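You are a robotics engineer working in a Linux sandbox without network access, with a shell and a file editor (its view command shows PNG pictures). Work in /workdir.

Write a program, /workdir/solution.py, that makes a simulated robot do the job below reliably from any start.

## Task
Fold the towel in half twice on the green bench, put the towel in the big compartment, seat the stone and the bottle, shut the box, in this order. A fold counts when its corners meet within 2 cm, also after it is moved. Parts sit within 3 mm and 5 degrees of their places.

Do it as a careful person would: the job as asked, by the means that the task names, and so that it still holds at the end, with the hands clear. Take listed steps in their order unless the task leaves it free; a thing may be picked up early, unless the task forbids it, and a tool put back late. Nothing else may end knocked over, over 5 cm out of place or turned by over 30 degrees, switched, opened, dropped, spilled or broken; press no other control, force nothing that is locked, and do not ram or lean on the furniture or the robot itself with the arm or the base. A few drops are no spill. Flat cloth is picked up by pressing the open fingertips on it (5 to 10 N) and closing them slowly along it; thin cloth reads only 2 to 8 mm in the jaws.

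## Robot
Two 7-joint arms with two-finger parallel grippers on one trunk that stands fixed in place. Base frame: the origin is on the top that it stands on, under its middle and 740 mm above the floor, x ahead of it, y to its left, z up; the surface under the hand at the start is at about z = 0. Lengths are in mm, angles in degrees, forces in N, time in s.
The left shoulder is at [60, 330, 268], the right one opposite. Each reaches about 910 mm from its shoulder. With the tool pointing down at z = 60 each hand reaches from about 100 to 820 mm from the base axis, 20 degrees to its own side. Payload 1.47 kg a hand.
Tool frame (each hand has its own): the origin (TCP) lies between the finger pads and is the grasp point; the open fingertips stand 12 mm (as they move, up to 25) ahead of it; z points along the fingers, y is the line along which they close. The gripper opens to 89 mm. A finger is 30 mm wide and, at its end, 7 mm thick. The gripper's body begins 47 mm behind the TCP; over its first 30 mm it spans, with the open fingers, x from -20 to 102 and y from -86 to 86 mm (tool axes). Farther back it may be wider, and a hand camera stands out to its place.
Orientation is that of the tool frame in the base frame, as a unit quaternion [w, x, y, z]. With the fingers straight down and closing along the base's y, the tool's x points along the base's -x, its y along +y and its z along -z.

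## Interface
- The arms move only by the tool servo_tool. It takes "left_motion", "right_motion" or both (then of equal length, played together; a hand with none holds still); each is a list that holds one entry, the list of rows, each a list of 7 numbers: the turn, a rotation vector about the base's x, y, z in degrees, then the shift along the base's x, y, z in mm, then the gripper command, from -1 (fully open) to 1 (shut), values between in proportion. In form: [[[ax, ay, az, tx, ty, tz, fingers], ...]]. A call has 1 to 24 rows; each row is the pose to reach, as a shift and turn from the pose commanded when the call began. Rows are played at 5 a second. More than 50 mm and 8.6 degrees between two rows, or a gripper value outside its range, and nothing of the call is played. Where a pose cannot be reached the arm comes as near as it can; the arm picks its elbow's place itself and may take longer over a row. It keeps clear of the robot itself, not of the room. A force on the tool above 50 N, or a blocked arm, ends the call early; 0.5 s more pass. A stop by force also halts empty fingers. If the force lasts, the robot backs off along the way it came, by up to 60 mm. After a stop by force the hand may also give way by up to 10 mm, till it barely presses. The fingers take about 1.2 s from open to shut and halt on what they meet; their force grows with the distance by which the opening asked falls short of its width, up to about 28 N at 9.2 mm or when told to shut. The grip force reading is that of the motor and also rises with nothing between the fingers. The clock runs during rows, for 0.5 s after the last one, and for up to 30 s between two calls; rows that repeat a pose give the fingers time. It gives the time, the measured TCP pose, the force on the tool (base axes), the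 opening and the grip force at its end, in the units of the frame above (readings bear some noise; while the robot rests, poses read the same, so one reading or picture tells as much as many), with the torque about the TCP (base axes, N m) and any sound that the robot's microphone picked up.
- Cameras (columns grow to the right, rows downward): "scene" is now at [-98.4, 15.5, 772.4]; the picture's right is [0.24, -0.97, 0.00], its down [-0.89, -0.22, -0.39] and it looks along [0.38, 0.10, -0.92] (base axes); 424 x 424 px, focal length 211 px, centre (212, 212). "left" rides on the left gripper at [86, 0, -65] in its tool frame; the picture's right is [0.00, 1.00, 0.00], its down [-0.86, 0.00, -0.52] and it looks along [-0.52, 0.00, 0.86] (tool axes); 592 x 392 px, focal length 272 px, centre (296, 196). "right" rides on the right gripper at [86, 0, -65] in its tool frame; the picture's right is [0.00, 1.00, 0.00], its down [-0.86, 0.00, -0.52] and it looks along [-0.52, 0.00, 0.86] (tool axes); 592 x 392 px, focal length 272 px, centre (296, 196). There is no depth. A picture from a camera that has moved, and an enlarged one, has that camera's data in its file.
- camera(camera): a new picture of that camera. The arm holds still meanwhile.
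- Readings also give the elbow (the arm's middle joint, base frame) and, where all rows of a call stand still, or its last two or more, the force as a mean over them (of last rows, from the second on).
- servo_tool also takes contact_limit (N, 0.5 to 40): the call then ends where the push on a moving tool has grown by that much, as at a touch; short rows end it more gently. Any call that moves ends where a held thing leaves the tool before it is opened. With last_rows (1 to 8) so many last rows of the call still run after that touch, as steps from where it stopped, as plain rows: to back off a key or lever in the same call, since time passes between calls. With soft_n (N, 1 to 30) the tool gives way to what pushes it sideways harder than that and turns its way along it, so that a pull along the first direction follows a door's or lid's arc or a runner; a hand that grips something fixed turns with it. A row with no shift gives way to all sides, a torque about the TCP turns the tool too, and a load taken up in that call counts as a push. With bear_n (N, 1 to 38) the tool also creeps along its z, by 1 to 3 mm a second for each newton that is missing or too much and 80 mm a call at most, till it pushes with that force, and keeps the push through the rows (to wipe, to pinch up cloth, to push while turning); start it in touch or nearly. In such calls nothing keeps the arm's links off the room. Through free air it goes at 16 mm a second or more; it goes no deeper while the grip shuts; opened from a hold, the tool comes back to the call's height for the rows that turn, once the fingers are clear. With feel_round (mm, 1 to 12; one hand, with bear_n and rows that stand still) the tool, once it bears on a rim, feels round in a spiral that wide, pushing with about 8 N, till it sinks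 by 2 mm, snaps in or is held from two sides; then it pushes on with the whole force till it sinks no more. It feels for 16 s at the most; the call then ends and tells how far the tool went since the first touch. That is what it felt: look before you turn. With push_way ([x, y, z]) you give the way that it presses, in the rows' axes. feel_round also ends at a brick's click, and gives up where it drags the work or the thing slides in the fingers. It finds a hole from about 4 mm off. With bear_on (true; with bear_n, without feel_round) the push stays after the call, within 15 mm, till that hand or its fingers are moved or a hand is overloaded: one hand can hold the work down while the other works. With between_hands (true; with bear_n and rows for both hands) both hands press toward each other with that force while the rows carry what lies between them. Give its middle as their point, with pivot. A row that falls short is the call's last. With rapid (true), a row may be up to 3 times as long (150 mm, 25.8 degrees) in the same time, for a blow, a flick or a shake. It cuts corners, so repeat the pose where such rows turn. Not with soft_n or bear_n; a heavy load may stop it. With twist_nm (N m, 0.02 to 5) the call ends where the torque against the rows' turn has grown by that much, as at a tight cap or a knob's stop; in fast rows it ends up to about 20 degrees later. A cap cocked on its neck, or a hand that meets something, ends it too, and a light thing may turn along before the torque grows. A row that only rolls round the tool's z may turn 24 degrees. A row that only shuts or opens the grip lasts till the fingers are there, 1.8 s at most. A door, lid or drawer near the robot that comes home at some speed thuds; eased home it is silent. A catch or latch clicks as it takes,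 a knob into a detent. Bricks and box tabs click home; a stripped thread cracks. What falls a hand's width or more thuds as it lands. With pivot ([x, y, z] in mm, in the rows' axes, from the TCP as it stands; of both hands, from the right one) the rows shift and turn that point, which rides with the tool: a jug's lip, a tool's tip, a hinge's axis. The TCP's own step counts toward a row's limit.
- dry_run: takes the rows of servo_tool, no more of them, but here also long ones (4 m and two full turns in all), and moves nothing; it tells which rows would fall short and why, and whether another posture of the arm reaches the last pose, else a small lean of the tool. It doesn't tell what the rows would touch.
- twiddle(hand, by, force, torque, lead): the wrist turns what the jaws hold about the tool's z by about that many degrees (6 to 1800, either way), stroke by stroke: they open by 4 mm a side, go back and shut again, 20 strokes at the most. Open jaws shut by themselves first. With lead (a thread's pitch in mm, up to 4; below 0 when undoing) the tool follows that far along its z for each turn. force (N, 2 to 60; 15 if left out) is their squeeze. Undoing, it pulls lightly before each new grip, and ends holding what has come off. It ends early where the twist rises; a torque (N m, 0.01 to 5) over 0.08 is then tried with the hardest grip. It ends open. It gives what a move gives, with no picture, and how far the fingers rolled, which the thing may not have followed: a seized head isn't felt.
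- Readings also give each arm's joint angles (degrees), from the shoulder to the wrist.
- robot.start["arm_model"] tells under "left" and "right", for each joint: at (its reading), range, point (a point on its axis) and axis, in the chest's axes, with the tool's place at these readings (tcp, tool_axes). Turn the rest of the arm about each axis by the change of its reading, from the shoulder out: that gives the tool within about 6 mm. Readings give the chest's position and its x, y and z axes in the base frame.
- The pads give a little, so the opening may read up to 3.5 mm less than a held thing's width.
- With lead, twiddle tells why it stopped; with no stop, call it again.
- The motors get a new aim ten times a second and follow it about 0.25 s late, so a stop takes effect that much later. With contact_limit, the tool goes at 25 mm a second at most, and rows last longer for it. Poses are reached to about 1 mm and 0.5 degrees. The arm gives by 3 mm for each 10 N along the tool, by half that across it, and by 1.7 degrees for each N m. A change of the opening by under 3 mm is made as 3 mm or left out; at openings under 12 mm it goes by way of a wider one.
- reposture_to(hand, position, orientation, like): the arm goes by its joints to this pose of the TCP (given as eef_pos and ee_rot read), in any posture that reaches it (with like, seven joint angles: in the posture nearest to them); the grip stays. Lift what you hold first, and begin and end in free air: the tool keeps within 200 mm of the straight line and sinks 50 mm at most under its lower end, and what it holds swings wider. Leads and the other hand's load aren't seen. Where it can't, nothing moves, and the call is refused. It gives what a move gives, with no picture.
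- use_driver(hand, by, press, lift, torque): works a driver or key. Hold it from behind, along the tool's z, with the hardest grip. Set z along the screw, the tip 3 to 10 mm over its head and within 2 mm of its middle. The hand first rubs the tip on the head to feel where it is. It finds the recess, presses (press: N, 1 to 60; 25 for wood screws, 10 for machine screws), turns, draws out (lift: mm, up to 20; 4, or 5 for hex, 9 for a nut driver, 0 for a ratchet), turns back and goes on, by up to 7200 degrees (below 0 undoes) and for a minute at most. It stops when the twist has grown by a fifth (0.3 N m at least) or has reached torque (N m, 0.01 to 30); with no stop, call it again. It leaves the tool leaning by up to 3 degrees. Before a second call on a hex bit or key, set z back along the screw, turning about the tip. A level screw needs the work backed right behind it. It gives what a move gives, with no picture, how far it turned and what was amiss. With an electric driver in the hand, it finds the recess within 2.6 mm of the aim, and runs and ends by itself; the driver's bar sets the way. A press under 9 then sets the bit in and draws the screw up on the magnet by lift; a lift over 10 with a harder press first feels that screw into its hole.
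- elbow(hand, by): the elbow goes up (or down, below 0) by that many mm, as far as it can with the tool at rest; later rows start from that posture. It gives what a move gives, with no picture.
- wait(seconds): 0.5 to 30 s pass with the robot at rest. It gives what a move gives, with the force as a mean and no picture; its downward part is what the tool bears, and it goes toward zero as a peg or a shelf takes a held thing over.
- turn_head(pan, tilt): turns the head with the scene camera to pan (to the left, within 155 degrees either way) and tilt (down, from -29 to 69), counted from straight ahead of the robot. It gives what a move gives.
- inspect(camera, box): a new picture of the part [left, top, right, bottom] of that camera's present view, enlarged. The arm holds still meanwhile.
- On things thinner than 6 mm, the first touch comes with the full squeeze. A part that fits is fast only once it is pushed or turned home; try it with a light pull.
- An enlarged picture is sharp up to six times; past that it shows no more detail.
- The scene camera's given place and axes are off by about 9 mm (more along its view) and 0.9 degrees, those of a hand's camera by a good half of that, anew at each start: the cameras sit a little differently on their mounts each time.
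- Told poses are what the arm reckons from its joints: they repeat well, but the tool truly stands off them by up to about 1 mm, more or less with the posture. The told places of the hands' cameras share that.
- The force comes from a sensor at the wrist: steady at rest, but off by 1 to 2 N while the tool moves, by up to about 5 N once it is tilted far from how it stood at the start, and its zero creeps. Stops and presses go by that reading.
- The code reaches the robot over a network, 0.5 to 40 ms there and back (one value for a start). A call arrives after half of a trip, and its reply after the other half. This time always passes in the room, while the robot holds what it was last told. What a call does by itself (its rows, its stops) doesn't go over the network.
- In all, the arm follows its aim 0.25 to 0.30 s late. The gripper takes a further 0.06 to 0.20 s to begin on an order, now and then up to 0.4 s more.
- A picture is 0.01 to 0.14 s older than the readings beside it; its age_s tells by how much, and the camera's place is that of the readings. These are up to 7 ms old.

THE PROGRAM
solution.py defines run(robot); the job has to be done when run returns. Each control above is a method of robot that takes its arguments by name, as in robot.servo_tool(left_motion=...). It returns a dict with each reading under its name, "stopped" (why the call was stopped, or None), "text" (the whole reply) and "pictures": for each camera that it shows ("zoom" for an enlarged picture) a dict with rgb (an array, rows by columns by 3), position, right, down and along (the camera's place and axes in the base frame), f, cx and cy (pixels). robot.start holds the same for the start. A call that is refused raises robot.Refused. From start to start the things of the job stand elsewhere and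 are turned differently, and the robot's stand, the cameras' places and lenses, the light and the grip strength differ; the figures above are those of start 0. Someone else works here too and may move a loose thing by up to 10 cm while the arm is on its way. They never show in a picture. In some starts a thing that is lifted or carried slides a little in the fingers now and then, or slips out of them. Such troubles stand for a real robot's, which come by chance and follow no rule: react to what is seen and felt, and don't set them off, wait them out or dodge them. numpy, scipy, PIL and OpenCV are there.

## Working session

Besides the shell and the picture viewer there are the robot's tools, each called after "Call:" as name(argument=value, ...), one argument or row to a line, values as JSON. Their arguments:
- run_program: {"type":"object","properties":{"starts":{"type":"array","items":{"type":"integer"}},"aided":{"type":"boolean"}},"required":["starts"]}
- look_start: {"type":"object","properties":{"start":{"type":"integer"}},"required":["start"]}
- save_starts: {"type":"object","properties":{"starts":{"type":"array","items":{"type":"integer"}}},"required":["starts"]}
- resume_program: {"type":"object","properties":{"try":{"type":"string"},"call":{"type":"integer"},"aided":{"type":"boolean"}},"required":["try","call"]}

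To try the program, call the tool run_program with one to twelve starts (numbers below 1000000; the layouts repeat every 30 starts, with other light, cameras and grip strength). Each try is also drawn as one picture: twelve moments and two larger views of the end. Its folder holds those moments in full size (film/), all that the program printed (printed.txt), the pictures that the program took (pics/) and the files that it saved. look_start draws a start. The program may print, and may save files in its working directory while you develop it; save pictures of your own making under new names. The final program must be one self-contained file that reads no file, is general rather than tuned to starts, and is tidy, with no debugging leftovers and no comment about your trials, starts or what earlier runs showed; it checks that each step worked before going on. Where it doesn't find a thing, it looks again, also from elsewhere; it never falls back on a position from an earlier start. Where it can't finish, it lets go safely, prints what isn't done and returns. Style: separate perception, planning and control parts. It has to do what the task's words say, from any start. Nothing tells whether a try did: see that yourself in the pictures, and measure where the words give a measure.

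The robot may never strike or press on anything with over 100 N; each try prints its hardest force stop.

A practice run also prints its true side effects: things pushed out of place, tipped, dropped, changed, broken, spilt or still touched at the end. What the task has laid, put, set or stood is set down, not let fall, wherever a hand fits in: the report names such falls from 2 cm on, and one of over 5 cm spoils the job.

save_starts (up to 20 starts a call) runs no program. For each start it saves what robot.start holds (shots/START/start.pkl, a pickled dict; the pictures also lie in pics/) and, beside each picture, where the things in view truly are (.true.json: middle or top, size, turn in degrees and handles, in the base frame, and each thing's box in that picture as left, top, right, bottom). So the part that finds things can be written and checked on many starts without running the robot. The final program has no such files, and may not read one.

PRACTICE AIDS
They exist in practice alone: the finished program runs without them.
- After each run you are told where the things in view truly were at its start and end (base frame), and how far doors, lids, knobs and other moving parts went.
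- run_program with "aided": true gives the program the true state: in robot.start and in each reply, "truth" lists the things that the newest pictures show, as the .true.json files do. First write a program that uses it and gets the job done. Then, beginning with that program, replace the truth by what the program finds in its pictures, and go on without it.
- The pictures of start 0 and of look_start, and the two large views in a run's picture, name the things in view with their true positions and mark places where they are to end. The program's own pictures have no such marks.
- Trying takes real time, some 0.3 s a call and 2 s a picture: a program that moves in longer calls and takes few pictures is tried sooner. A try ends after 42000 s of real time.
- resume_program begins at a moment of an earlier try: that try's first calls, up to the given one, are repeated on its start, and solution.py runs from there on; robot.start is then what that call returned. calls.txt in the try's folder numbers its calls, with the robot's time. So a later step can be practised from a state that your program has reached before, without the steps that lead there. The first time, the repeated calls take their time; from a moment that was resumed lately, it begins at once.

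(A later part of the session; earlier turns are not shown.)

Call:
run_program(
  starts=[270,271,272,273,274,275,277,283,284,287],
  aided=true,
)

```text
start 270: the program ran to its end; ended at 783 s after 473 calls; force stops 0; side effects: none; picture: runs/217_start270/film.png
truly, at the start (base frame, mm): towel middle [200.0, 112.0, 16.0], its own corners [[180.0, 106.0, 1.0], [164.0, 37.0, 12.0], [151.0, 84.0, 24.0], [236.0, 231.0, 1.0]], 26% lying open; green bench top [274.0, 112.0, 0.0], turned -90.0 degrees; big compartment top [255.0, -162.0, 6.0], turned -37.0 degrees; cleaning kit box middle [273.0, -138.0, 31.0], turned -37.0 degrees; oilstone middle [38.0, 120.0, 13.0], turned 157.0 degrees; dropper bottle middle [71.0, 542.0, 23.0], turned 163.0 degrees; kit box lid middle [284.0, 424.0, 20.0], turned -29.0 degrees
truly, at the end (base frame, mm): towel middle [258.0, -169.0, 10.0], its own corners [[236.0, -76.0, 12.0], [238.0, -66.0, 7.0], [236.0, -68.0, 9.0], [239.0, -71.0, 10.0]], 27% lying open; green bench top [274.0, 112.0, 0.0], turned -90.0 degrees; cleaning kit box middle [273.0, -138.0, 31.0], turned -37.0 degrees; kit box lid middle [272.0, -137.0, 76.0], turned -37.0 degrees; red plug middle [93.0, -855.0, 7.0], turned 0.0 degrees
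halve|5|l46/-40|flip|12~3.70|shift|l46/0|stow|10~4.40|in10|stone|bottle|lid|11|19|min

start 271: the program ran to its end; ended at 1618 s after 934 calls; force stops 0; side effects: none; picture: runs/217_start271/film.png
truly, at the start (base frame, mm): towel middle [238.0, -217.0, 16.0], its own corners [[220.0, -220.0, 1.0], [170.0, -253.0, 15.0], [188.0, -258.0, 22.0], [313.0, -128.0, 1.0]], 28% lying open; green bench top [283.0, -219.0, 0.0], turned -91.0 degrees; cleaning kit box middle [173.0, -586.0, 31.0], turned -38.0 degrees; oilstone middle [54.0, -127.0, 13.0], turned 38.0 degrees; kit box lid middle [391.0, 21.0, 20.0], turned 170.0 degrees
truly, at the end (base frame, mm): towel middle [152.0, -624.0, 17.0], its own corners [[145.0, -718.0, 7.0], [147.0, -711.0, 14.0], [146.0, -721.0, 12.0], [147.0, -716.0, 10.0]], 19% lying open; green bench top [283.0, -219.0, 0.0], turned -91.0 degrees; cleaning kit box middle [172.0, -586.0, 31.0], turned -39.0 degrees; oilstone middle [256.0, -541.0, 21.0], turned 141.0 degrees; kit box lid middle [172.0, -586.0, 76.0], turned -39.0 degrees
!hem of T stands across fin|!T is not in fingers*3|spread*7|halve|86|l46/-40|flip|228~1.20|spread*2|halve|10|l46/-20|flip|18~3.84|shift|r46/0|stow|10~4.18|in10|stone|bottle|lid|10|49|min

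start 272: the program ran to its end; ended at 1652 s after 958 calls; force stops 0; side effects: none; picture: runs/217_start272/film.png
truly, at the start (base frame, mm): towel middle [263.0, -210.0, 16.0], its own corners [[285.0, -199.0, 1.0], [306.0, -176.0, 23.0], [284.0, -136.0, 14.0], [218.0, -295.0, 1.0]], 28% lying open; green bench top [126.0, -187.0, 0.0], turned 89.0 degrees; big compartment top [328.0, 191.0, 6.0], turned 164.0 degrees; cleaning kit box middle [320.0, 162.0, 31.0], turned 164.0 degrees; oilstone middle [425.0, -170.0, 13.0], turned -143.0 degrees; dropper bottle middle [346.0, -352.0, 23.0], turned -98.0 degrees; kit box lid middle [41.0, -532.0, 20.0], turned 89.0 degrees
truly, at the end (base frame, mm): towel middle [329.0, 198.0, 17.0], its own corners [[364.0, 106.0, 9.0], [364.0, 107.0, 12.0], [355.0, 111.0, 15.0], [364.0, 106.0, 7.0]], 23% lying open; green bench top [126.0, -187.0, 0.0], turned 89.0 degrees; cleaning kit box middle [317.0, 161.0, 31.0], turned 164.0 degrees; oilstone middle [256.0, 88.0, 21.0], turned -16.0 degrees; kit box lid middle [318.0, 161.0, 76.0], turned 164.0 degrees; blue plug middle [399.0, 770.0, 7.0], turned 179.0 degrees
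!stopped in row 6 (right ha|spread|!T is not in fingers*4|spread|!T is not in fingers*4|!fingers met something unde*2|spread*2|shift|!second corner of T was not|halve|7|!stopped in row 13 (right h|r35/-20|flip|8~3.89|r46/0|stow|13~4.49|in13|!stopped in row 15 (right h|!stopped in row 5 (right ha|!stopped in row 6 (right ha|stone|bottle|!lid does not go into its p|lid|13|40|min

start 273: the program ran to its end; ended at 1069 s after 641 calls; force stops 0; side effects: none; picture: runs/217_start273/film.png
truly, at the start (base frame, mm): towel middle [317.0, -187.0, 16.0], its own corners [[339.0, -185.0, 1.0], [356.0, -121.0, 7.0], [337.0, -122.0, 7.0], [261.0, -284.0, 1.0]], 29% lying open; green bench top [196.0, -212.0, 0.0], turned 95.0 degrees; big compartment top [252.0, 51.0, 6.0], turned -15.0 degrees; cleaning kit box middle [260.0, 81.0, 31.0], turned -15.0 degrees; oilstone middle [355.0, -324.0, 13.0], turned -89.0 degrees; dropper bottle middle [453.0, -502.0, 23.0], turned -139.0 degrees; kit box lid middle [170.0, -620.0, 20.0], turned -135.0 degrees
truly, at the end (base frame, mm): towel middle [257.0, 50.0, 9.0], its own corners [[201.0, 129.0, 7.0], [202.0, 135.0, 12.0], [203.0, 139.0, 10.0], [201.0, 137.0, 9.0]], 27% lying open; green bench top [196.0, -212.0, 0.0], turned 95.0 degrees; cleaning kit box middle [260.0, 83.0, 31.0], turned -15.0 degrees; dropper bottle middle [236.0, 183.0, 31.0], turned 116.0 degrees; kit box lid middle [261.0, 83.0, 76.0], turned 164.0 degrees; blue plug middle [372.0, 768.0, 7.0], turned -175.0 degrees
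shift|halve|5|shift|rL35/0|flip|9~3.90|shift|r35/0|stow|11~4.20|in11|stone|!stopped in row 21 (right h|!stopped in row 9 (left han|!no hand gets at bottle|bottle|lid|11|25|min

start 274: the program ran to its end; ended at 776 s after 466 calls; force stops 0; side effects: none; picture: runs/217_start274/film.png
truly, at the start (base frame, mm): towel middle [258.0, -100.0, 17.0], its own corners [[274.0, -101.0, 1.0], [311.0, -44.0, 6.0], [302.0, -35.0, 6.0], [199.0, -192.0, 1.0]], 26% lying open; green bench top [172.0, -148.0, 0.0], turned 93.0 degrees; big compartment top [274.0, 177.0, 6.0], turned -132.0 degrees; cleaning kit box middle [297.0, 156.0, 31.0], turned -132.0 degrees; oilstone middle [435.0, -209.0, 13.0], turned 27.0 degrees; dropper bottle middle [230.0, -328.0, 23.0], turned -27.0 degrees; kit box lid middle [255.0, -597.0, 20.0], turned 80.0 degrees
truly, at the end (base frame, mm): towel middle [272.0, 182.0, 16.0], its own corners [[263.0, 90.0, 12.0], [272.0, 85.0, 7.0], [270.0, 86.0, 8.0], [271.0, 83.0, 10.0]], 24% lying open; green bench top [172.0, -148.0, 0.0], turned 93.0 degrees; big compartment top [273.0, 176.0, 6.0], turned -132.0 degrees; cleaning kit box middle [296.0, 155.0, 31.0], turned -132.0 degrees; oilstone middle [336.0, 68.0, 21.0], turned -132.0 degrees; dropper bottle middle [397.0, 132.0, 31.0], turned 127.0 degrees; kit box lid middle [295.0, 155.0, 76.0], turned -132.0 degrees
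halve|5|r35/-20|flip|7~4.40|r35/0|stow|11~4.20|in11|stone|bottle|lid|11|19|min

start 275: the program ran to its end; ended at 1245 s after 715 calls; force stops 0; side effects: none; picture: runs/217_start275/film.png
truly, at the start (base frame, mm): towel middle [252.0, 42.0, 18.0], its own corners [[270.0, 50.0, 1.0], [282.0, 113.0, 26.0], [289.0, 98.0, 42.0], [212.0, -70.0, 1.0]], 26% lying open; green bench top [150.0, 38.0, 0.0], turned 96.0 degrees; big compartment top [295.0, 355.0, 6.0], turned -2.0 degrees; cleaning kit box middle [296.0, 386.0, 31.0], turned -2.0 degrees; oilstone middle [411.0, -6.0, 13.0], turned 31.0 degrees; dropper bottle middle [413.0, -352.0, 23.0], turned 126.0 degrees; kit box lid middle [335.0, -181.0, 20.0], turned 97.0 degrees
truly, at the end (base frame, mm): towel middle [294.0, 342.0, 10.0], its own corners [[359.0, 413.0, 7.0], [365.0, 417.0, 12.0], [368.0, 417.0, 10.0], [362.0, 417.0, 9.0]], 26% lying open; green bench top [150.0, 38.0, 0.0], turned 96.0 degrees; cleaning kit box middle [296.0, 385.0, 31.0], turned -2.0 degrees; kit box lid middle [296.0, 385.0, 76.0], turned 178.0 degrees
!no clear way for left arm*3|!no clear way for right arm|!no clear way for left arm*2|!no clear way for right arm|!no clear way for left arm*2|halve|5|shift|r35/0|flip|10~4.29|shift|l46/15|stow|10~4.21|in10|stone|bottle|lid|10|27|min

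start 277: the program ran to its end; ended at 1004 s after 592 calls; force stops 0; side effects: none; picture: runs/217_start277/film.png
truly, at the start (base frame, mm): towel middle [245.0, 151.0, 14.0], its own corners [[224.0, 144.0, 1.0], [199.0, 108.0, 24.0], [198.0, 90.0, 19.0], [312.0, 257.0, 1.0]], 29% lying open; green bench top [304.0, 104.0, 0.0], turned -94.0 degrees; big compartment top [284.0, -271.0, 6.0], turned -39.0 degrees; cleaning kit box middle [303.0, -247.0, 31.0], turned -39.0 degrees; oilstone middle [70.0, 151.0, 13.0], turned 37.0 degrees; kit box lid middle [407.0, 464.0, 20.0], turned -141.0 degrees
truly, at the end (base frame, mm): towel middle [273.0, -268.0, 10.0], its own corners [[370.0, -273.0, 12.0], [375.0, -269.0, 7.0], [376.0, -271.0, 8.0], [373.0, -273.0, 10.0]], 26% lying open; green bench top [304.0, 104.0, 0.0], turned -94.0 degrees; cleaning kit box middle [303.0, -248.0, 31.0], turned -39.0 degrees; kit box lid middle [303.0, -249.0, 76.0], turned -39.0 degrees; yellow plug middle [144.0, -849.0, 7.0], turned -4.0 degrees; red plug middle [64.0, -849.0, 7.0], turned -4.0 degrees
!stopped in row 5 (left han|halve|5|l46/-40|flip|8~4.44|shift|lL46/0|stow|8~4.48|in8|stone|!stopped in row 16 (left ha|!stopped in row 10 (right h|!stopped in row 5 (right ha|bottle|!stopped in row 5 (left han|lid|8|24|min

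start 283: the program ran to its end; ended at 777 s after 471 calls; force stops 0; side effects: none; picture: runs/217_start283/film.png
truly, at the start (base frame, mm): towel middle [204.0, -130.0, 17.0], its own corners [[186.0, -134.0, 1.0], [167.0, -165.0, 19.0], [150.0, -185.0, 16.0], [255.0, -27.0, 1.0]], 26% lying open; green bench top [280.0, -114.0, 0.0], turned -89.0 degrees; cleaning kit box middle [282.0, -375.0, 31.0], turned -25.0 degrees; oilstone middle [319.0, 101.0, 13.0], turned -16.0 degrees; dropper bottle middle [62.0, 117.0, 23.0], turned 156.0 degrees; kit box lid middle [274.0, 273.0, 20.0], turned -79.0 degrees
truly, at the end (base frame, mm): towel middle [270.0, -409.0, 10.0], its own corners [[365.0, -371.0, 13.0], [364.0, -381.0, 7.0], [368.0, -374.0, 9.0], [367.0, -374.0, 10.0]], 26% lying open; green bench top [280.0, -114.0, 0.0], turned -89.0 degrees; cleaning kit box middle [293.0, -383.0, 31.0], turned -23.0 degrees; kit box lid middle [293.0, -384.0, 76.0], turned -23.0 degrees
halve|8|l46/-40|flip|13~4.00|shift*4|r46/15|stow|in12|stone|bottle|lid|12|21|min

start 284: the program ran to its end; ended at 942 s after 539 calls; force stops 0; side effects: none; picture: runs/217_start284/film.png
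truly, at the start (base frame, mm): towel middle [204.0, -149.0, 18.0], its own corners [[186.0, -159.0, 1.0], [185.0, -228.0, 18.0], [191.0, -217.0, 14.0], [250.0, -73.0, 1.0]], 24% lying open; green bench top [298.0, -143.0, 0.0], turned -89.0 degrees; big compartment top [345.0, -383.0, 6.0], turned 142.0 degrees; cleaning kit box middle [326.0, -407.0, 31.0], turned 142.0 degrees; oilstone middle [75.0, -78.0, 13.0], turned 0.0 degrees; dropper bottle middle [310.0, 62.0, 23.0], turned 34.0 degrees; kit box lid middle [362.0, 231.0, 20.0], turned 87.0 degrees
truly, at the end (base frame, mm): towel middle [342.0, -376.0, 10.0], its own corners [[432.0, -364.0, 17.0], [445.0, -380.0, 7.0], [444.0, -378.0, 9.0], [437.0, -378.0, 24.0]], 27% lying open; green bench top [298.0, -143.0, 0.0], turned -89.0 degrees; cleaning kit box middle [327.0, -408.0, 31.0], turned 142.0 degrees; kit box lid middle [328.0, -409.0, 76.0], turned 142.0 degrees
spread*2|halve|3|l46/-40|flip|14~4.05|shift*3|lL46/-15|stow|in24|stone|bottle|lid|23|25|min

start 287: the program ran to its end; ended at 3094 s after 1640 calls; force stops 0; side effects: none; picture: runs/217_start287/film.png
truly, at the start (base frame, mm): towel middle [211.0, 126.0, 17.0], its own corners [[190.0, 114.0, 1.0], [176.0, 45.0, 30.0], [179.0, 72.0, 34.0], [273.0, 227.0, 1.0]], 26% lying open; green bench top [295.0, 84.0, 0.0], turned -93.0 degrees; big compartment top [229.0, -147.0, 6.0], turned -83.0 degrees; cleaning kit box middle [260.0, -143.0, 31.0], turned -83.0 degrees; oilstone middle [175.0, 242.0, 13.0], turned -33.0 degrees; dropper bottle middle [52.0, 232.0, 23.0], turned 127.0 degrees; kit box lid middle [367.0, 524.0, 20.0], turned 83.0 degrees
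truly, at the end (base frame, mm): towel middle [257.0, 96.0, 13.0], its own corners [[153.0, 86.0, 10.0], [144.0, 86.0, 1.0], [366.0, 243.0, 7.0], [302.0, 5.0, 9.0]], 45% lying open; green bench top [295.0, 84.0, 0.0], turned -93.0 degrees; big compartment top [229.0, -147.0, 6.0], turned -83.0 degrees; cleaning kit box middle [260.0, -143.0, 31.0], turned -83.0 degrees; oilstone middle [406.0, 471.0, 13.0], turned -38.0 degrees; dropper bottle middle [52.0, 232.0, 23.0], turned 127.0 degrees; kit box lid middle [130.0, 554.0, 20.0], turned 83.0 degrees
!stone had to be drawn free*30|!T is not in fingers|!stone had to be drawn free*2|!out of reach|!stone had to be drawn free*4|!T is not in fingers|spread|!corner of T was not caught|spread*2|halve|9|l46/-40|flip|21~2.51|spread|shift*2|spread|!hem of T was lost|halve|72|l46/-40|flip|84~1.03|spread|shift|spread*2|!stone had to be drawn free*3|spread*5|!hem of T was lost*3|spread|272|80|min
```

```bash
cd /workdir && head -c 2500 runs/217_start287/log.txt; echo; echo ......; cat src/i_parts.py
```

```text
[53 71s] TOWEL seen  top 62 [[190,114,1],[176,45,30],[179,72,34],[273,227,1]] 55 208
[71 130s] NUDGE True [0.2 0.8 6.3] [21.  36.4  0. ] [0.  0.5 0.6]
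[73 134s] TROUBLE the stone had to be drawn free first
[81 153s] NUDGE True [ 0.3 -0.1  7.4] [21.  36.4  0. ] [0.5 0.3 1.2]
[83 157s] TROUBLE the stone had to be drawn free first
[94 180s] NUDGE True [ 1.  -0.   7.3] [10.9 40.6  0. ] [0.5 0.4 1.1]
[96 184s] TROUBLE the stone had to be drawn free first
[107 207s] NUDGE True [0.4 0.1 7.1] [10.9 40.6  0. ] [0.4 0.2 0.6]
[109 211s] TROUBLE the stone had to be drawn free first
[120 234s] NUDGE True [ 0.  -0.1  7.4] [21.  36.4  0. ] [0.1 0.2 1.5]
[122 238s] TROUBLE the stone had to be drawn free first
[134 262s] NUDGE True [-0.1  0.5  7.3] [21.  36.4  0. ] [0.1 0.  1.5]
[136 266s] TROUBLE the stone had to be drawn free first
[148 290s] NUDGE True [0.4 0.4 7.3] [10.9 40.6  0. ] [0.1 0.1 0.8]
[150 295s] TROUBLE the stone had to be drawn free first
[162 319s] NUDGE True [ 0.3 -0.2  7.3] [10.9 40.6  0. ] [0.5 0.7 1.3]
[164 324s] TROUBLE the stone had to be drawn free first
[175 346s] NUDGE True [ 0.1 -0.1  7.2] [21.  36.4  0. ] [-0.1 -0.2  1.2]
[177 351s] TROUBLE the stone had to be drawn free first
[189 374s] NUDGE True [-0.2  0.5  7.4] [10.9 40.6  0. ] [0.1 0.1 1.1]
[191 379s] TROUBLE the stone had to be drawn free first
[202 403s] NUDGE True [-0.4  0.9  7.2] [21.  36.4  0. ] [0.2 0.3 0.8]
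[204 407s] TROUBLE the stone had to be drawn free first
[216 431s] NUDGE True [-0.2 -0.1  7.4] [21.  36.4  0. ] [0.4 0.7 0.6]
[218 436s] TROUBLE the stone had to be drawn free first
[230 460s] NUDGE True [ 0.3 -0.   7.3] [21.  36.4  0. ] [0.1 0.2 1.5]
[232 464s] TROUBLE the stone had to be drawn free first
[243 486s] NUDGE True [ 1.1 -0.6  7.2] [21.  36.4  0. ] [-0.1  0.4  1.7]
[245 491s] TROUBLE the stone had to be drawn free first
[256 513s] NUDGE True [-0.2  0.9  7.4] [21.  36.4  0. ] [-0.1  0.1  1.5]
[258 518s] TROUBLE the stone had to be drawn free first
[269 540s] NUDGE True [-0.5  0.5  7.3] [21.  36.4  0. ] [ 0.3 -0.1  1.4]
[271 545s] TROUBLE the stone had to be drawn free first
[282 568s] NUDGE True [ 0.3 -0.2  7.4] [21.  36.4  0. ] [0.  0.1 1.2]
[284 572s] TROUBLE the stone had to be drawn free first
[295 594s] NUDGE True [0.2 0.6 7.3] [21.  36.4  0. ] [0.1 0.3 1.4]
[297 599s] TROUBLE the stone had to be drawn free first
[308 622s] NUDGE True [0.4 1.4 7.3] [21.  36.4  0. ] [0.1 0.7 1. ]
[310 626s] TROUBLE the stone had to be drawn free first
[321 649s] NUDGE True [-0.2  0
......


class Packer:
    """Handles the stone, the bottle and the lid."""

    def __init__(self, place):
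        self.place, self.arms, self.eyes = place, place.arms, place.eyes
        self.hand = self.name = self.hold = self.width = self.first_fit = self.has_slid = None
        self.seated = set()

    @property
    def held(self):
        return Thing(self.name, self.arms.pose(self.hand).then(self.hold))

    @property
    def holding(self):
        return self.name is not None and -4.0 < self.arms.width(self.hand) - self.width < 3.0

    def _check_grip(self):
        if not self.holding:
            raise Trouble(f"the {self.name} is not in the fingers")

    def _nudge(self, thing):
        """Draws a thing away from what hems it in, with the shut fingertips resting lightly on it."""
        place, arms, nudge = self.place, self.arms, plan_nudge(thing, self.place.room)
        if nudge is None:
            raise Trouble(f"no hand gets at the {thing.name}")
        hand, tool, shift = nudge
        place.rest(other(hand))
        place.rise(hand)
        arms.grip({hand: 0.0})
        place.travel(hand, tool.at(max(tool.point[2] + 45.0, 125.0)))
        arms.settle(hand, tool.shifted(25.0 * UP))
        touched = arms.shift(hand, -35.0 * UP, step=3.0, contact_limit=3.0)
        note("NUDGE", touched, arms.pose(hand).point - tool.point, shift, arms.force(hand))
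        if touched:
            arms.shift(hand, shift, step=4.0, bear_n=3.0, push_way=[0.0, 0.0, -1.0])
        arms.move({hand: arms.aim[hand].at(140.0)}, step=20.0)

    def _approach(self, name, plan):
        """Takes a hand over a thing till a second look, from there if it can be, bears out where it is. Returns the carry."""
        place, unmoved = self.place, False
        for _ in range(5):
            before = place.things[name]
            if before.floor > 0:
                place.measure("box")
            carry = plan(before)
            if carry is None:
                self._nudge(before)
                raise Trouble(f"the {name} had to be drawn free first")
            place.rest(other(carry.hand))
            place.rise(carry.hand)
            self.arms.grip({carry.hand: min(carry.width + FINGER_ROOM, FULL_OPENING)})
            place.travel(carry.hand, before.pose.then(carry.grip).shifted(HOVER[name] * UP))
            if before.floor > 0:
                return carry
            seen = place.recognise(self.eyes.look(carry.hand), before)
            if unmoved and not seen:
                return carry
            now = place.things[name] if seen else place.measure(name)
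            if name == "bottle" and before.upright and now.upright:
                now.pose.axes = before.pose.axes
            unmoved = norm(now.centre - before.centre) < 8 and abs(wrap(now.yaw - before.yaw)) < 8
            if unmoved and seen:
                return carry
        raise Trouble(f"the {name} is not seen clearly from above")

    def _take(self, name, plan):
        """Takes a thing as `plan(thing)` says and brings it over its goal, which is returned."""
        arms, carry = self.arms, self._approach(name, plan)
        hand, thing = carry.hand, self.place.things[name]
        arms.settle(hand, thing.pose.then(carry.grip).shifted(58.0 * UP))
        arms.shift(hand, -58.0 * UP, step=6.0, contact_limit=6.0)
        if arms.pose(hand).point[2] - thing.pose.then(carry.grip).point[2] > 8.0:
            raise Trouble(f"the fingers met something beside the {name}")
        squaring = standing((0.0, 0.0), wrap(heading(carry.grip.axes[:, 1]), 90.0) * (name == "stone"))
        self.hand, self.name, self.width, self.hold, self.has_slid = hand, name, carry.width, carry.grip.inverse().then(squaring), False
        arms.grip({hand: 0.0})
        self.hold.point[[0, 2]] = arms.pose(hand).inward(thing.pose.point)[[0, 2]]
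        self._check_grip()
        self.first_fit = fit_held(self.eyes.look(hand), arms.pose(hand), self.held)
        arms.shift(hand, HOVER[name] * UP, step=20.0)
        self._check_grip()
        self.place.travel(hand, carry.goal.then(carry.grip).shifted(HOVER[name] * UP), self.held)
        return carry.goal.then(squaring)

    def _look_at_hold(self):
        """Takes into account how the thing has slid in the fingers. Returns the picture."""
        self._check_grip()
        view, tool = self.eyes.look(self.hand), self.arms.pose(self.hand)
        slide = fit_held(view, tool, self.held, self.first_fit) - self.first_fit
        across_view = np.cross(slide[:3], unit(tool.inward(view.pose.point) - self.hold.point))
        if norm(across_view) > 0.7 or norm(slide[:3]) > 3.0 or norm(slide[3:]) > (0.6 if self.name == "lid" else 2.5):
            note("SLID", slide)
            self.hold, self.has_slid = slid(self.hold, slide), self.has_slid or norm(slide[:3]) > 2.0
        return view

    def _height_over(self, goal):
        self._check_grip()
        return self.held.pose.point[2] - goal.point[2]

    def _poise(self, goal, height):
        self.arms.settle(self.hand, goal.then(self.hold.inverse()).shifted(height * UP))

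    def _lower(self, goal, beyond=6.0):
        """Brings the thing straight down towards `goal` till it touches."""
        self.arms.shift(self.hand, -(self._height_over(goal) + beyond) * UP, step=3.0, contact_limit=4.0)

    def _aim_at_pocket(self, goal):
        """Looks at the box from where the hand is. Returns the goal, moved as the box is seen to lie, or None."""
        known, view = self.place.things["box"], self._look_at_hold()
        box = known if self.name == "lid" else fit_pocket(view, known, self.held)
        if box is None:
            return None
        note("box again", box.centre - known.centre, box.yaw - known.yaw)
        self.place.things["box"] = box
        return box.pose.then(known.pose.inverse().then(goal))

    def _press_home(self, goal):
        """Feels for the seat if the thing bears on its rim, and presses it all the way down."""
        arms, hand = self.arms, self.hand
        rim = (HULLS["box"][:, 2].max() if self.name == "lid" else INSERT_TOP) - goal.point[2]
        for pushes_left in (2, 1, 0):
            height = self._height_over(goal)
            note("high", height, arms.force(hand), self.held.pose.point - goal.point)
            if height < (1.0 if pushes_left else 2.5):
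                return
            if height > rim + 2.5 or not pushes_left:
                raise Trouble(f"the {self.name} does not go into its place")
            way = {"feel_round": 4.0} if height > rim - 3.0 and pushes_left == 2 else {"soft_n": 1.5}
            arms.play({hand: [arms.aim[hand]] * 8}, bear_n=10.0, push_way=[0.0, 0.0, -1.0], **way)

    def _let_go(self):
        arms, hand, thing = self.arms, self.hand, self.held
        rest = standing if thing.upright or thing.name != "bottle" else lying
        self.place.things[self.name] = Thing(self.name, rest(thing.centre, thing.yaw, max(thing.floor, 0.0) * self.holding))
        self.name = None
        arms.grip({hand: min(arms.width(hand) + 9.0, FULL_OPENING)})
        arms.shift(hand, np.clip(190.0 - arms.aim[hand].point[2], 1.0, HOVER[thing.name]) * UP, step=30.0)

    def _set_down(self, goal):
        self._look_at_hold()
        self._poise(goal, 36.0)
        self._lower(goal, 15.0)
        self._let_go()

    def free_hand(self):
        """After a mishap: sets down on a free spot what is still held, or else notes where it was lost."""
        place, arms, hand = self.place, self.arms, self.hand
        for _ in range(3):
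            if not self.holding:
                break
            try:
                arms.shift(hand, max(HOVER[self.name] + 10 - self.held.floor, 1.0) * UP, step=20.0)
                grip = self.hold.inverse()
                carries = (best_goal(self.name, hand, grip, self.width, goals, costs, place.room)
                           for goals, costs in handy_poses(self.held, place.things["box"], place.room))
                goal = next((carry.goal for carry in carries if carry), place.things[self.name].pose)
                place.travel(hand, goal.then(grip).shifted(HOVER[self.name] * UP), self.held)
                self._set_down(goal)
            except Trouble:
                continue
        if self.holding:
            self._lower(standing(self.held.centre, 0.0))
        if self.name:
            self._let_go()

    def _sits(self, name):
        """Whether a look from above shows the thing in its seat."""
        box = self.place.things["box"]
        seat = Thing(name, seat_poses(name, box)[0])
        view = self.place.look_at(at_height(box.centre, 40.0))
        if name == "lid":
            lid, support = fit_thing([view], "shut box", (*box.centre, box.yaw))
            return support > (0.8 if self.has_slid else 0.45) and looks_right(view, Thing(name, lid.pose.at(seat.floor)))
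        if self.place.recognise(view, box):
            seat = Thing(name, seat_poses(name, self.place.things["box"])[0])
        top = HULLS[name][HULLS[name][:, 2] == HULLS[name][:, 2].max()]
        shares = [share_of(view, "stone" if name == "stone" else "towel", seat.pose.outward(top * [part, part, 1])) for part in (0.3, 0.6)]
        return min(shares) > 0.7

    def put_aside(self, name, plan):
        """Moves a thing to the spot that `plan(thing)` finds for it."""
        try:
            self._set_down(self._take(name, plan))
        finally:
            self.free_hand()

    def clear(self, name, leeway_of):
        """Takes a thing out of the way, after the small ones that lie where the lid is to go. Returns whether that could be done."""
        place = self.place

        def plan(thing, *ignored):
            return plan_parking(thing, leeway_of, place.room.without(*ignored))

        def beside(spot, small, points):
            return np.minimum(leeway_of(small, points), spot.distance(points).min(-1) - 45)

        def out_of_way(thing):
            points = thing.prism.lattice(15)
            return min(leeway_of(name, points), place.things["box"].prism.distance(points).min() + 4) > 0 and thing.floor < 5

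        dropped = False
        for _ in range(10):
            thing = place.things.get(name)
            if thing is None or name in self.seated:
                return True
            if not dropped and (out_of_way(thing) or place.towel and place.towel.covers(thing.prism)):
                return True
            dropped = True
            with contextlib.suppress(Trouble):
                thing = place.measure(name)
                if out_of_way(thing):
                    return True
                if name == "lid" and (carry := plan(thing, "stone", "bottle")):
                    for small in ("stone", "bottle"):
                        self.clear(small, partial(beside, Thing(name, carry.goal).prism))
                if not plan(thing) and not plan_nudge(thing, place.room):
                    break
                self.put_aside(name, plan)
                dropped = False
        return False

    def _make_room(self, thing):
        """Takes the things that come later out of the way if it is they that keep this one from its seat."""
        box, room, later = self.place.things["box"], self.place.room, list(SEATS)[list(SEATS).index(thing.name) + 1:]
        if not plan_relay(thing, box, room, to_seat=True) and (relay := plan_relay(thing, box, room.without(*later))):
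            spots = np.array([thing.centre, relay.goal.point[:2], seat_poses(thing.name, box).point[0, :2]])
            for name in later:
                self.clear(name, lambda _, points: norm(points[..., None, :] - spots).min((-1, -2)) - 100)

    def _uncover(self, name):
        """Looks for a thing, if need be under the lid. Returns it."""
        try:
            return self.place.measure(name)
        except Trouble:
            if name != "lid":
                covered = self.place.measure("lid").prism
                self.clear("lid", lambda _, points: covered.distance(points).min(-1))
            return self.place.measure(name)

    def seat(self, name):
        """One try at taking a thing from where it lies into its place in the box."""
        place = self.place

        def to_seat(thing):
            return plan_seating(thing, place.things["box"], place.room)

        def to_free_spot(thing):
            return plan_relay(thing, place.things["box"], place.room)

        for _ in range(4):
            thing = self._uncover(name)
            if to_seat(thing):
                break
            self._make_room(thing)
            self.put_aside(name, to_free_spot)
        place.measure("box")
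        try:
            goal = self._aim_at_pocket(self._take(name, to_seat))
            if goal is None:
                raise Trouble("the box is not where it was")
            self._poise(goal, 36.0)
            goal = self._aim_at_pocket(goal) or goal
            self._poise(goal, 20.0)
            self._lower(goal)
            self._press_home(goal)
            self._let_go()
        finally:
            self.free_hand()
        if not self._sits(name):
            raise Trouble(f"the {name} is not seen in its place")
        self.seated.add(name)
```

```bash
cd /workdir && cat src/g_parts.py; grep -v "NUDGE\|drawn free" runs/217_start287/log.txt | head -20 | cut -c1-200; sed -n 54,84p runs/217_start287/calls.txt | cut -c1-110
```

```text
# ======================================================================================
# Planning: looking, and moving the rigid things
# ======================================================================================

HOVER = {"stone": 90.0, "bottle": 90.0, "lid": 110.0}
LEEWAY = {"stone": 50.0, "bottle": 80.0, "lid": 12.0}
EDGE_ROOM = {"stone": 100.0, "bottle": 150.0, "lid": 0.0}
FINGER_ROOM = 26.0


def looking_posture(hand, target, distance, room, joints, avoid=None):
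    """The posture nearest to `joints` in which the hand's camera looks at `target`, well away from the point `avoid`."""
    yaws, pitches = np.array(list(itertools.product(range(0, 360, 15), (22, 36, 8, -10)))).T
    axes = tool_axes(yaws, pitches)
    cameras = target - axes @ (distance * unit([-0.34, 0, 0.94]))
    postures = upright_posture(hand, Pose(cameras - axes @ [86.0, 0, -65.0], axes))
    margins = np.minimum(posture_gap(hand, postures, room, resting_posture(other(hand))) - 15, posture_margin(hand, postures, room) - 4)
    costs = (np.abs(postures - joints) @ [1, 1, 0, 1, 0.5, 0.5, 0.4]) + 6 * np.abs(pitches - 22)
    if avoid is not None:
        costs = costs + 15 * (0.45 * distance - norm(cameras - avoid)).clip(0)
    return postures[np.argmin(np.where(margins > 0, costs, np.inf))] if margins.max() > 0 else None


def grips_of(thing, seating):
    """The ways to hold a thing: poses of the tool in the thing's axes, the widths held and a cost for each."""
    if not thing.upright:
        ways = [(yaw, pitch, 45 if yaw % 180 else 28) for yaw in range(0, 360, 90) for pitch in range(-60, 61, 15)]
    elif thing.name != "stone":
        ways = itertools.product(range(0, 360, 15), range(-42, 43, 14), [30 if thing.name == "lid" else 28])
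    elif seating:
        ways = itertools.product((0, 180), range(-40, 41, 8), [25])
    else:
        ways = [(yaw, pitch, 75 if yaw % 180 == 90 else 25) for yaw in (0, 16, 90, 164, 180, 196, 270, 344) for pitch in range(-63, 64, 7)]
    yaws, pitches, widths = np.array(list(ways), float).reshape(-1, 3).T
    lowest = 17.0 if thing.name == "lid" else 14.0 if seating else 8.0 if thing.floor > 0 else 6.0
    tips = (lowest + 14.0 * np.abs(np.sin(np.radians(pitches))))[:, None] * UP
    axes = tool_axes(yaws, pitches)
    grips = Pose(tips - axes[..., 2] * tip_length(widths)[:, None], axes)
    if not thing.upright:
        body = np.outer(widths == 28, [1, 0, 0]) * (8 * axes[:, :1, 2] - 7)
        grips = lying(np.zeros(2), 0).inverse().then(grips.shifted(body))
    askew = (thing.name == "stone") * np.abs(wrap(yaws, 90.0))
    return grips, widths, np.abs(pitches) + (np.abs(pitches) - 42).clip(0) + 0.4 * (widths - 25) + 4 * askew


def access(hand, tools, room, opening, hover):
    """How well the hand gets down to each of these poses; positive where it can."""
    opening = np.minimum(opening, FULL_OPENING)
    points = gripper_points(opening)
    margins = [np.minimum(3 * things_gap(tools, points, [*room.prisms.values(), *FEET]), 40.0),
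               40 * (things_gap(tools, points, [disc((0, 0), 2000.0)]) - 1.5), -400 * (tools.axes[..., 2, 2] + 0.4)]
    return np.min(margins + [posture_margin(hand, upright_posture(hand, tools.shifted(lift * UP)), room, opening)
                             for lift in (0.0, hover)], axis=0)


def seat_poses(name, box):
    """The poses in which a thing sits in its place; round and even things have several."""
    yaws = np.arange(0, 360, 15 if name == "bottle" else 180)
    return box.pose.then(Pose(np.tile(SEATS[name], (len(yaws), 1)), turn(2, yaws)))


@dataclass
class Carry:
    hand: str
    grip: Pose
    width: float
    goal: Pose
    worth: float


def best_goal(name, hand, grip, width, goals, goal_costs, room):
    """The carry to the best of `goals` for a thing that is held in a given way, or None."""
    setting = access(hand, goals.then(grip), room.without(name).with_open_box(), width + 8, HOVER[name])
    worth = np.where(setting > 0, 2 * np.minimum(setting, 15) - goal_costs, -np.inf)
    return Carry(hand, grip, width, goals[worth.argmax()], worth.max()) if setting.max() > 0 else None


def plan_carry(thing, goals, goal_costs, room, ways=None):
    """The best hand and grip, out of all or the given ones, to take a thing to one of `goals`, or None."""
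    grips, widths, costs = ways or grips_of(thing, False)
    around, best = room.around(thing), None
    for hand in HANDS:
        taking = access(hand, thing.pose.then(grips), around, widths + FINGER_ROOM, HOVER[thing.name])
        merits = taking - costs
        for index in sorted(np.flatnonzero(taking > 0), key=lambda index: -merits[index])[:4500 // len(goals.point)]:
            if best and best.worth >= merits[index] + 25 - np.min(goal_costs):
                break
            carry = best_goal(thing.name, hand, grips[index], widths[index], goals, goal_costs - merits[index], room)
            if carry and (best is None or carry.worth > best.worth):
                best = carry
    return best


def plan_seating(thing, box, room):
    """The carry to a thing's seat with a grip that leans little more than the seat calls for, or None."""
    if thing.floor > 0 or not thing.upright:
        return None
    seats, (grips, widths, costs) = seat_poses(thing.name, box), grips_of(thing, True)
    setting = [access(hand, seats[0].then(grips), room.without(*SEATS).with_open_box(), widths + 8, HOVER[thing.name]) for hand in HANDS]
    fair = costs <= costs[np.max(setting, axis=0) > 0].min(initial=99.0) + (16 if thing.name == "stone" else 28)
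    return plan_carry(thing, seats, 0.0, room, (grips[fair], widths[fair], costs[fair]))


def plan_nudge(thing, room):
    """A hand, its pose with the shut fingertips on top of a hemmed-in thing and the shift that draws it free; or None."""
    around, outline = room.around(thing), thing.prism.lattice(25)
    shifts = np.r_[np.zeros((1, 2)), 42.0 * direction(np.arange(0, 360, 15))]
    points = outline + shifts[:, None]
    gaps = [prism.distance(points).min(1) for prism in [*around.prisms.values(), *FEET]] + [-room.bench.distance(points).max(1)]
    crowding = ((50 - np.array(gaps)).clip(0) ** 2).sum(0)
    if thing.name == "lid" or crowding[0] - crowding.min() < 300:
        return None
    shift = at_height(shifts[crowding.argmin()], 0.0)
    top = at_height(thing.pose.outward([0, 0, 15.0])[:2], thing.prism.height)
    yaws, pitches, offsets = np.array(list(itertools.product(range(0, 360, 15), (0, 15, -15, 30, -30), (0.0, 0.12)))).T
    axes = tool_axes(yaws, pitches)
    tools = Pose(top + offsets[:, None] * shift - axes[..., 2] * tip_length(0.0), axes)
    margins = np.array([np.minimum(*(access(hand, tools.shifted(way), around, 0.0, 60.0) for way in (0.0, shift))) for hand in HANDS])
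    across = np.abs(axes[..., 1] @ unit(shift))
    worth = np.where(margins > 0, np.minimum(margins, 15) - np.abs(pitches) - across * (20 + 200 * offsets) - 20 * offsets, -np.inf)
    hand, index = np.unravel_index(worth.argmax(), worth.shape)
    return (HANDS[hand], tools[index], shift) if margins.max() > 0 else None


def free_poses(thing, room, cost_of, limit=np.inf):
    """Batches of (poses, costs) of a thing on free parts of the bench, from the cheapest up to a limit.

    `cost_of` judges the points that the thing would cover. A bottle on its side may also stay so, at the last.
    """
    big = thing.name == "lid"
    yaws, spots = thing.yaw + np.arange(0, 360, 15 if big else 45), room.bench.lattice(20 if big else 35)
    spots = spots[room.without(thing.name).clearance(spots) > min(thing.prism.size) / 2]
    spots, yaws = np.tile(spots, (len(yaws), 1)), np.repeat(yaws, len(spots))
    outline = Thing(thing.name, standing((0, 0), 0)).prism.lattice(32)
    points = spots[:, None] + outline @ np.swapaxes(turn(2, yaws)[:, :2, :2], 1, 2)
    neighbours = [prism.distance(points) - 26 * big for name, prism in room.without(thing.name).prisms.items() if name in SEATS]
    clearance = reduce(np.minimum, neighbours, room.without(*SEATS).clearance(points)).min(1)
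    free = np.flatnonzero(clearance > (12 if big else 35))
    costs = np.full(len(spots), np.inf)
    costs[free] = cost_of(points[free]) - 0.3 * clearance[free].clip(max=40 if big else 80)
    costs += (EDGE_ROOM[thing.name] + room.bench.distance(spots)).clip(0)
    order = np.argsort(costs)[:(costs < limit).sum()]
    order = np.r_[order[:300], order[300::len(order) // 900 + 1]] if thing.upright else order[:300]
    for rest in [standing] + [lying] * (not thing.upright):
        for batch in np.array_split(order, len(order) // 150 + 1) if len(order) else ():
            yield rest(spots[batch], yaws[batch]), costs[batch]


def handy_poses(thing, target, room):
    """Free poses that both hands reach well, above all the one that is nearer to the thing `target`."""
    near, far = sorted((point[:2] for point in SHOULDER.values()), key=lambda point: norm(point - target.centre))

    def cost_of(points):
        spots = points.mean(1)
        excess = [np.abs(norm(spots - near) - 430) - 110, np.abs(norm(spots - far) - 460) - 140, 200 - spots[:, 0]]
        return 0.2 * np.clip(excess, 0, None).sum(0)

    return free_poses(thing, room, cost_of)


def plan_relay(thing, box, room, to_seat=False):
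    """A carry to a spot on the bench from which a hand can take the thing to its seat; else, unless `to_seat`, to any."""
    fallback = None
    for goals, costs in handy_poses(thing, box, room):
        carry = plan_carry(thing, goals, costs, room)
        if carry and plan_seating(Thing(thing.name, carry.goal), box, room):
            return carry
        fallback = fallback or carry
    return None if to_seat else fallback


def plan_parking(thing, leeway_of, room):
    """A carry that takes a thing out of the way, or to where a second one does, or at least farther off; else None.

    `leeway_of` tells for a thing's name and the points that it covers how far out of the way it is.
    """
    def cost_of(points):
        shared = np.max([norm(points - SHOULDER[hand][:2]) for hand in HANDS], axis=0).min(-1)
        leeway = leeway_of(thing.name, points)
        way = thing.centre + np.linspace(0, points.mean(-2) - thing.centre, 12)
        carrying = 0.08 * norm(way[-1] - way[0]) + 60 * (thing.name != "lid") * (room.prisms["box"].distance(way).min(0) < 0)
        return 0.3 * (850 - shared).clip(0) + 3 * (25 + LEEWAY[thing.name] / 2 - leeway).clip(0) + 1000 * (leeway < 6) + carrying

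    def carries(start, batches):
        return filter(None, (plan_carry(start, goals, costs, room) for goals, costs in batches))

    clear = list(free_poses(thing, room, cost_of, 900.0))
    relays = (relay for relay in carries(thing, handy_poses(thing, thing, room)) if any(carries(Thing(thing.name, relay.goal), clear)))
    farther = free_poses(thing, room, cost_of, cost_of(thing.prism.lattice(32)) - 80.0)
    return next(itertools.chain(carries(thing, clear), relays if clear else (), carries(thing, farther)), None)
[53 71s] TOWEL seen  top 62 [[190,114,1],[176,45,30],[179,72,34],[273,227,1]] 55 208
[462 940s] COURSE pinch (Jaw(hand='right', side=-1, lean=0.0),) 92.32 [[232.0, 206.0, -155.0]] [352. 176.   0.]
[466 945s] TOWEL pinch [-1.8 -0.6] 92 1 top 62 [[75,64,1],[118,120,30],[104,97,34],[-48,-2,1]] 55 208
[471 949s] STOP servo_tool stopped in row 7 (right hand): the held thing left the tool
[473 955s] TROUBLE the towel is not in the fingers
[492 980s] TOWEL seen  top 58 [[187,113,1],[174,45,28],[181,73,23],[256,228,1]] 46 202
[521 1040s] TEXT right hand out of reach, row 18 (row 18: the arm would meet the other arm; short by 12.0 mm and 2.0 degrees) [ 54.8 -30.8   0.1 140.1  -0.   70.6  -0.1] [ 69.3  -3.5  19.6 133.8 -45.8
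[521 1044s] TROUBLE out of reach
[566 1142s] COURSE pinch (Jaw(hand='right', side=1, lean=0.0),) 92.25 [[218.0, 201.0, -148.0]] [352. 176.   0.]
[570 1151s] TOWEL pinch [-0.9 -2.6] 92 1 top 58 [[72,54,1],[121,104,28],[99,84,23],[-48,-4,1]] 46 202
[576 1160s] TROUBLE the towel is not in the fingers
[595 1188s] TOWEL seen  top 55 [[181,106,1],[177,37,26],[182,65,19],[236,229,1]] 45 202
[597 1192s] COURSE spread (Jaw(hand='right', side=-1, lean=0.0),) 116.47 [[207.0, 58.0, 98.0]] [220.  66.  15.]
[627 1249s] TOWEL seen spread top 42 [[267,-4,1],[176,17,17],[-15,17,14],[244,-52,17]] 94 283
[627 1249s] COURSE pinch (Jaw(hand='right', side=-1, lean=0.0),) 102.1 [[480.0, 125.0, -97.0]] [352. 176.   0.]
[633 1263s] TOWEL pinch [1.3 1.6] 83 -5 top 42 [[-3,1,1],[18,-90,17],[103,-261,14],[50,1,17]] 94 283
[651 1312s] clamp left 2.5
[662 1347s] clamp left 2.9
[671 1367s] clamp left 2.5
[673 1370s] TROUBLE the corner of the towel was not caught
54 96.8 s reposture_to
55 96.8 s camera
56 99.2 s reposture_to
57 101.1 s reposture_to
58 101.1 s camera
59 104.7 s reposture_to
60 106.8 s reposture_to
61 109.7 s reposture_to
62 112.5 s reposture_to
63 112.5 s camera
64 115.5 s reposture_to
65 117.4 s reposture_to
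66 119.4 s servo_tool
67 121.7 s reposture_to
68 124.6 s reposture_to
69 126.6 s servo_tool
70 127.6 s servo_tool
71 129.8 s servo_tool
72 132.6 s servo_tool
73 134.2 s servo_tool
74 138.5 s reposture_to
75 140.5 s servo_tool
76 140.5 s camera
77 144.2 s servo_tool
78 148.4 s reposture_to
79 149.6 s servo_tool
80 150.6 s servo_tool
81 152.8 s servo_tool
82 155.6 s servo_tool
83 157.2 s servo_tool
84 161.5 s reposture_to
```

View /workdir/runs/217_start287/film.png

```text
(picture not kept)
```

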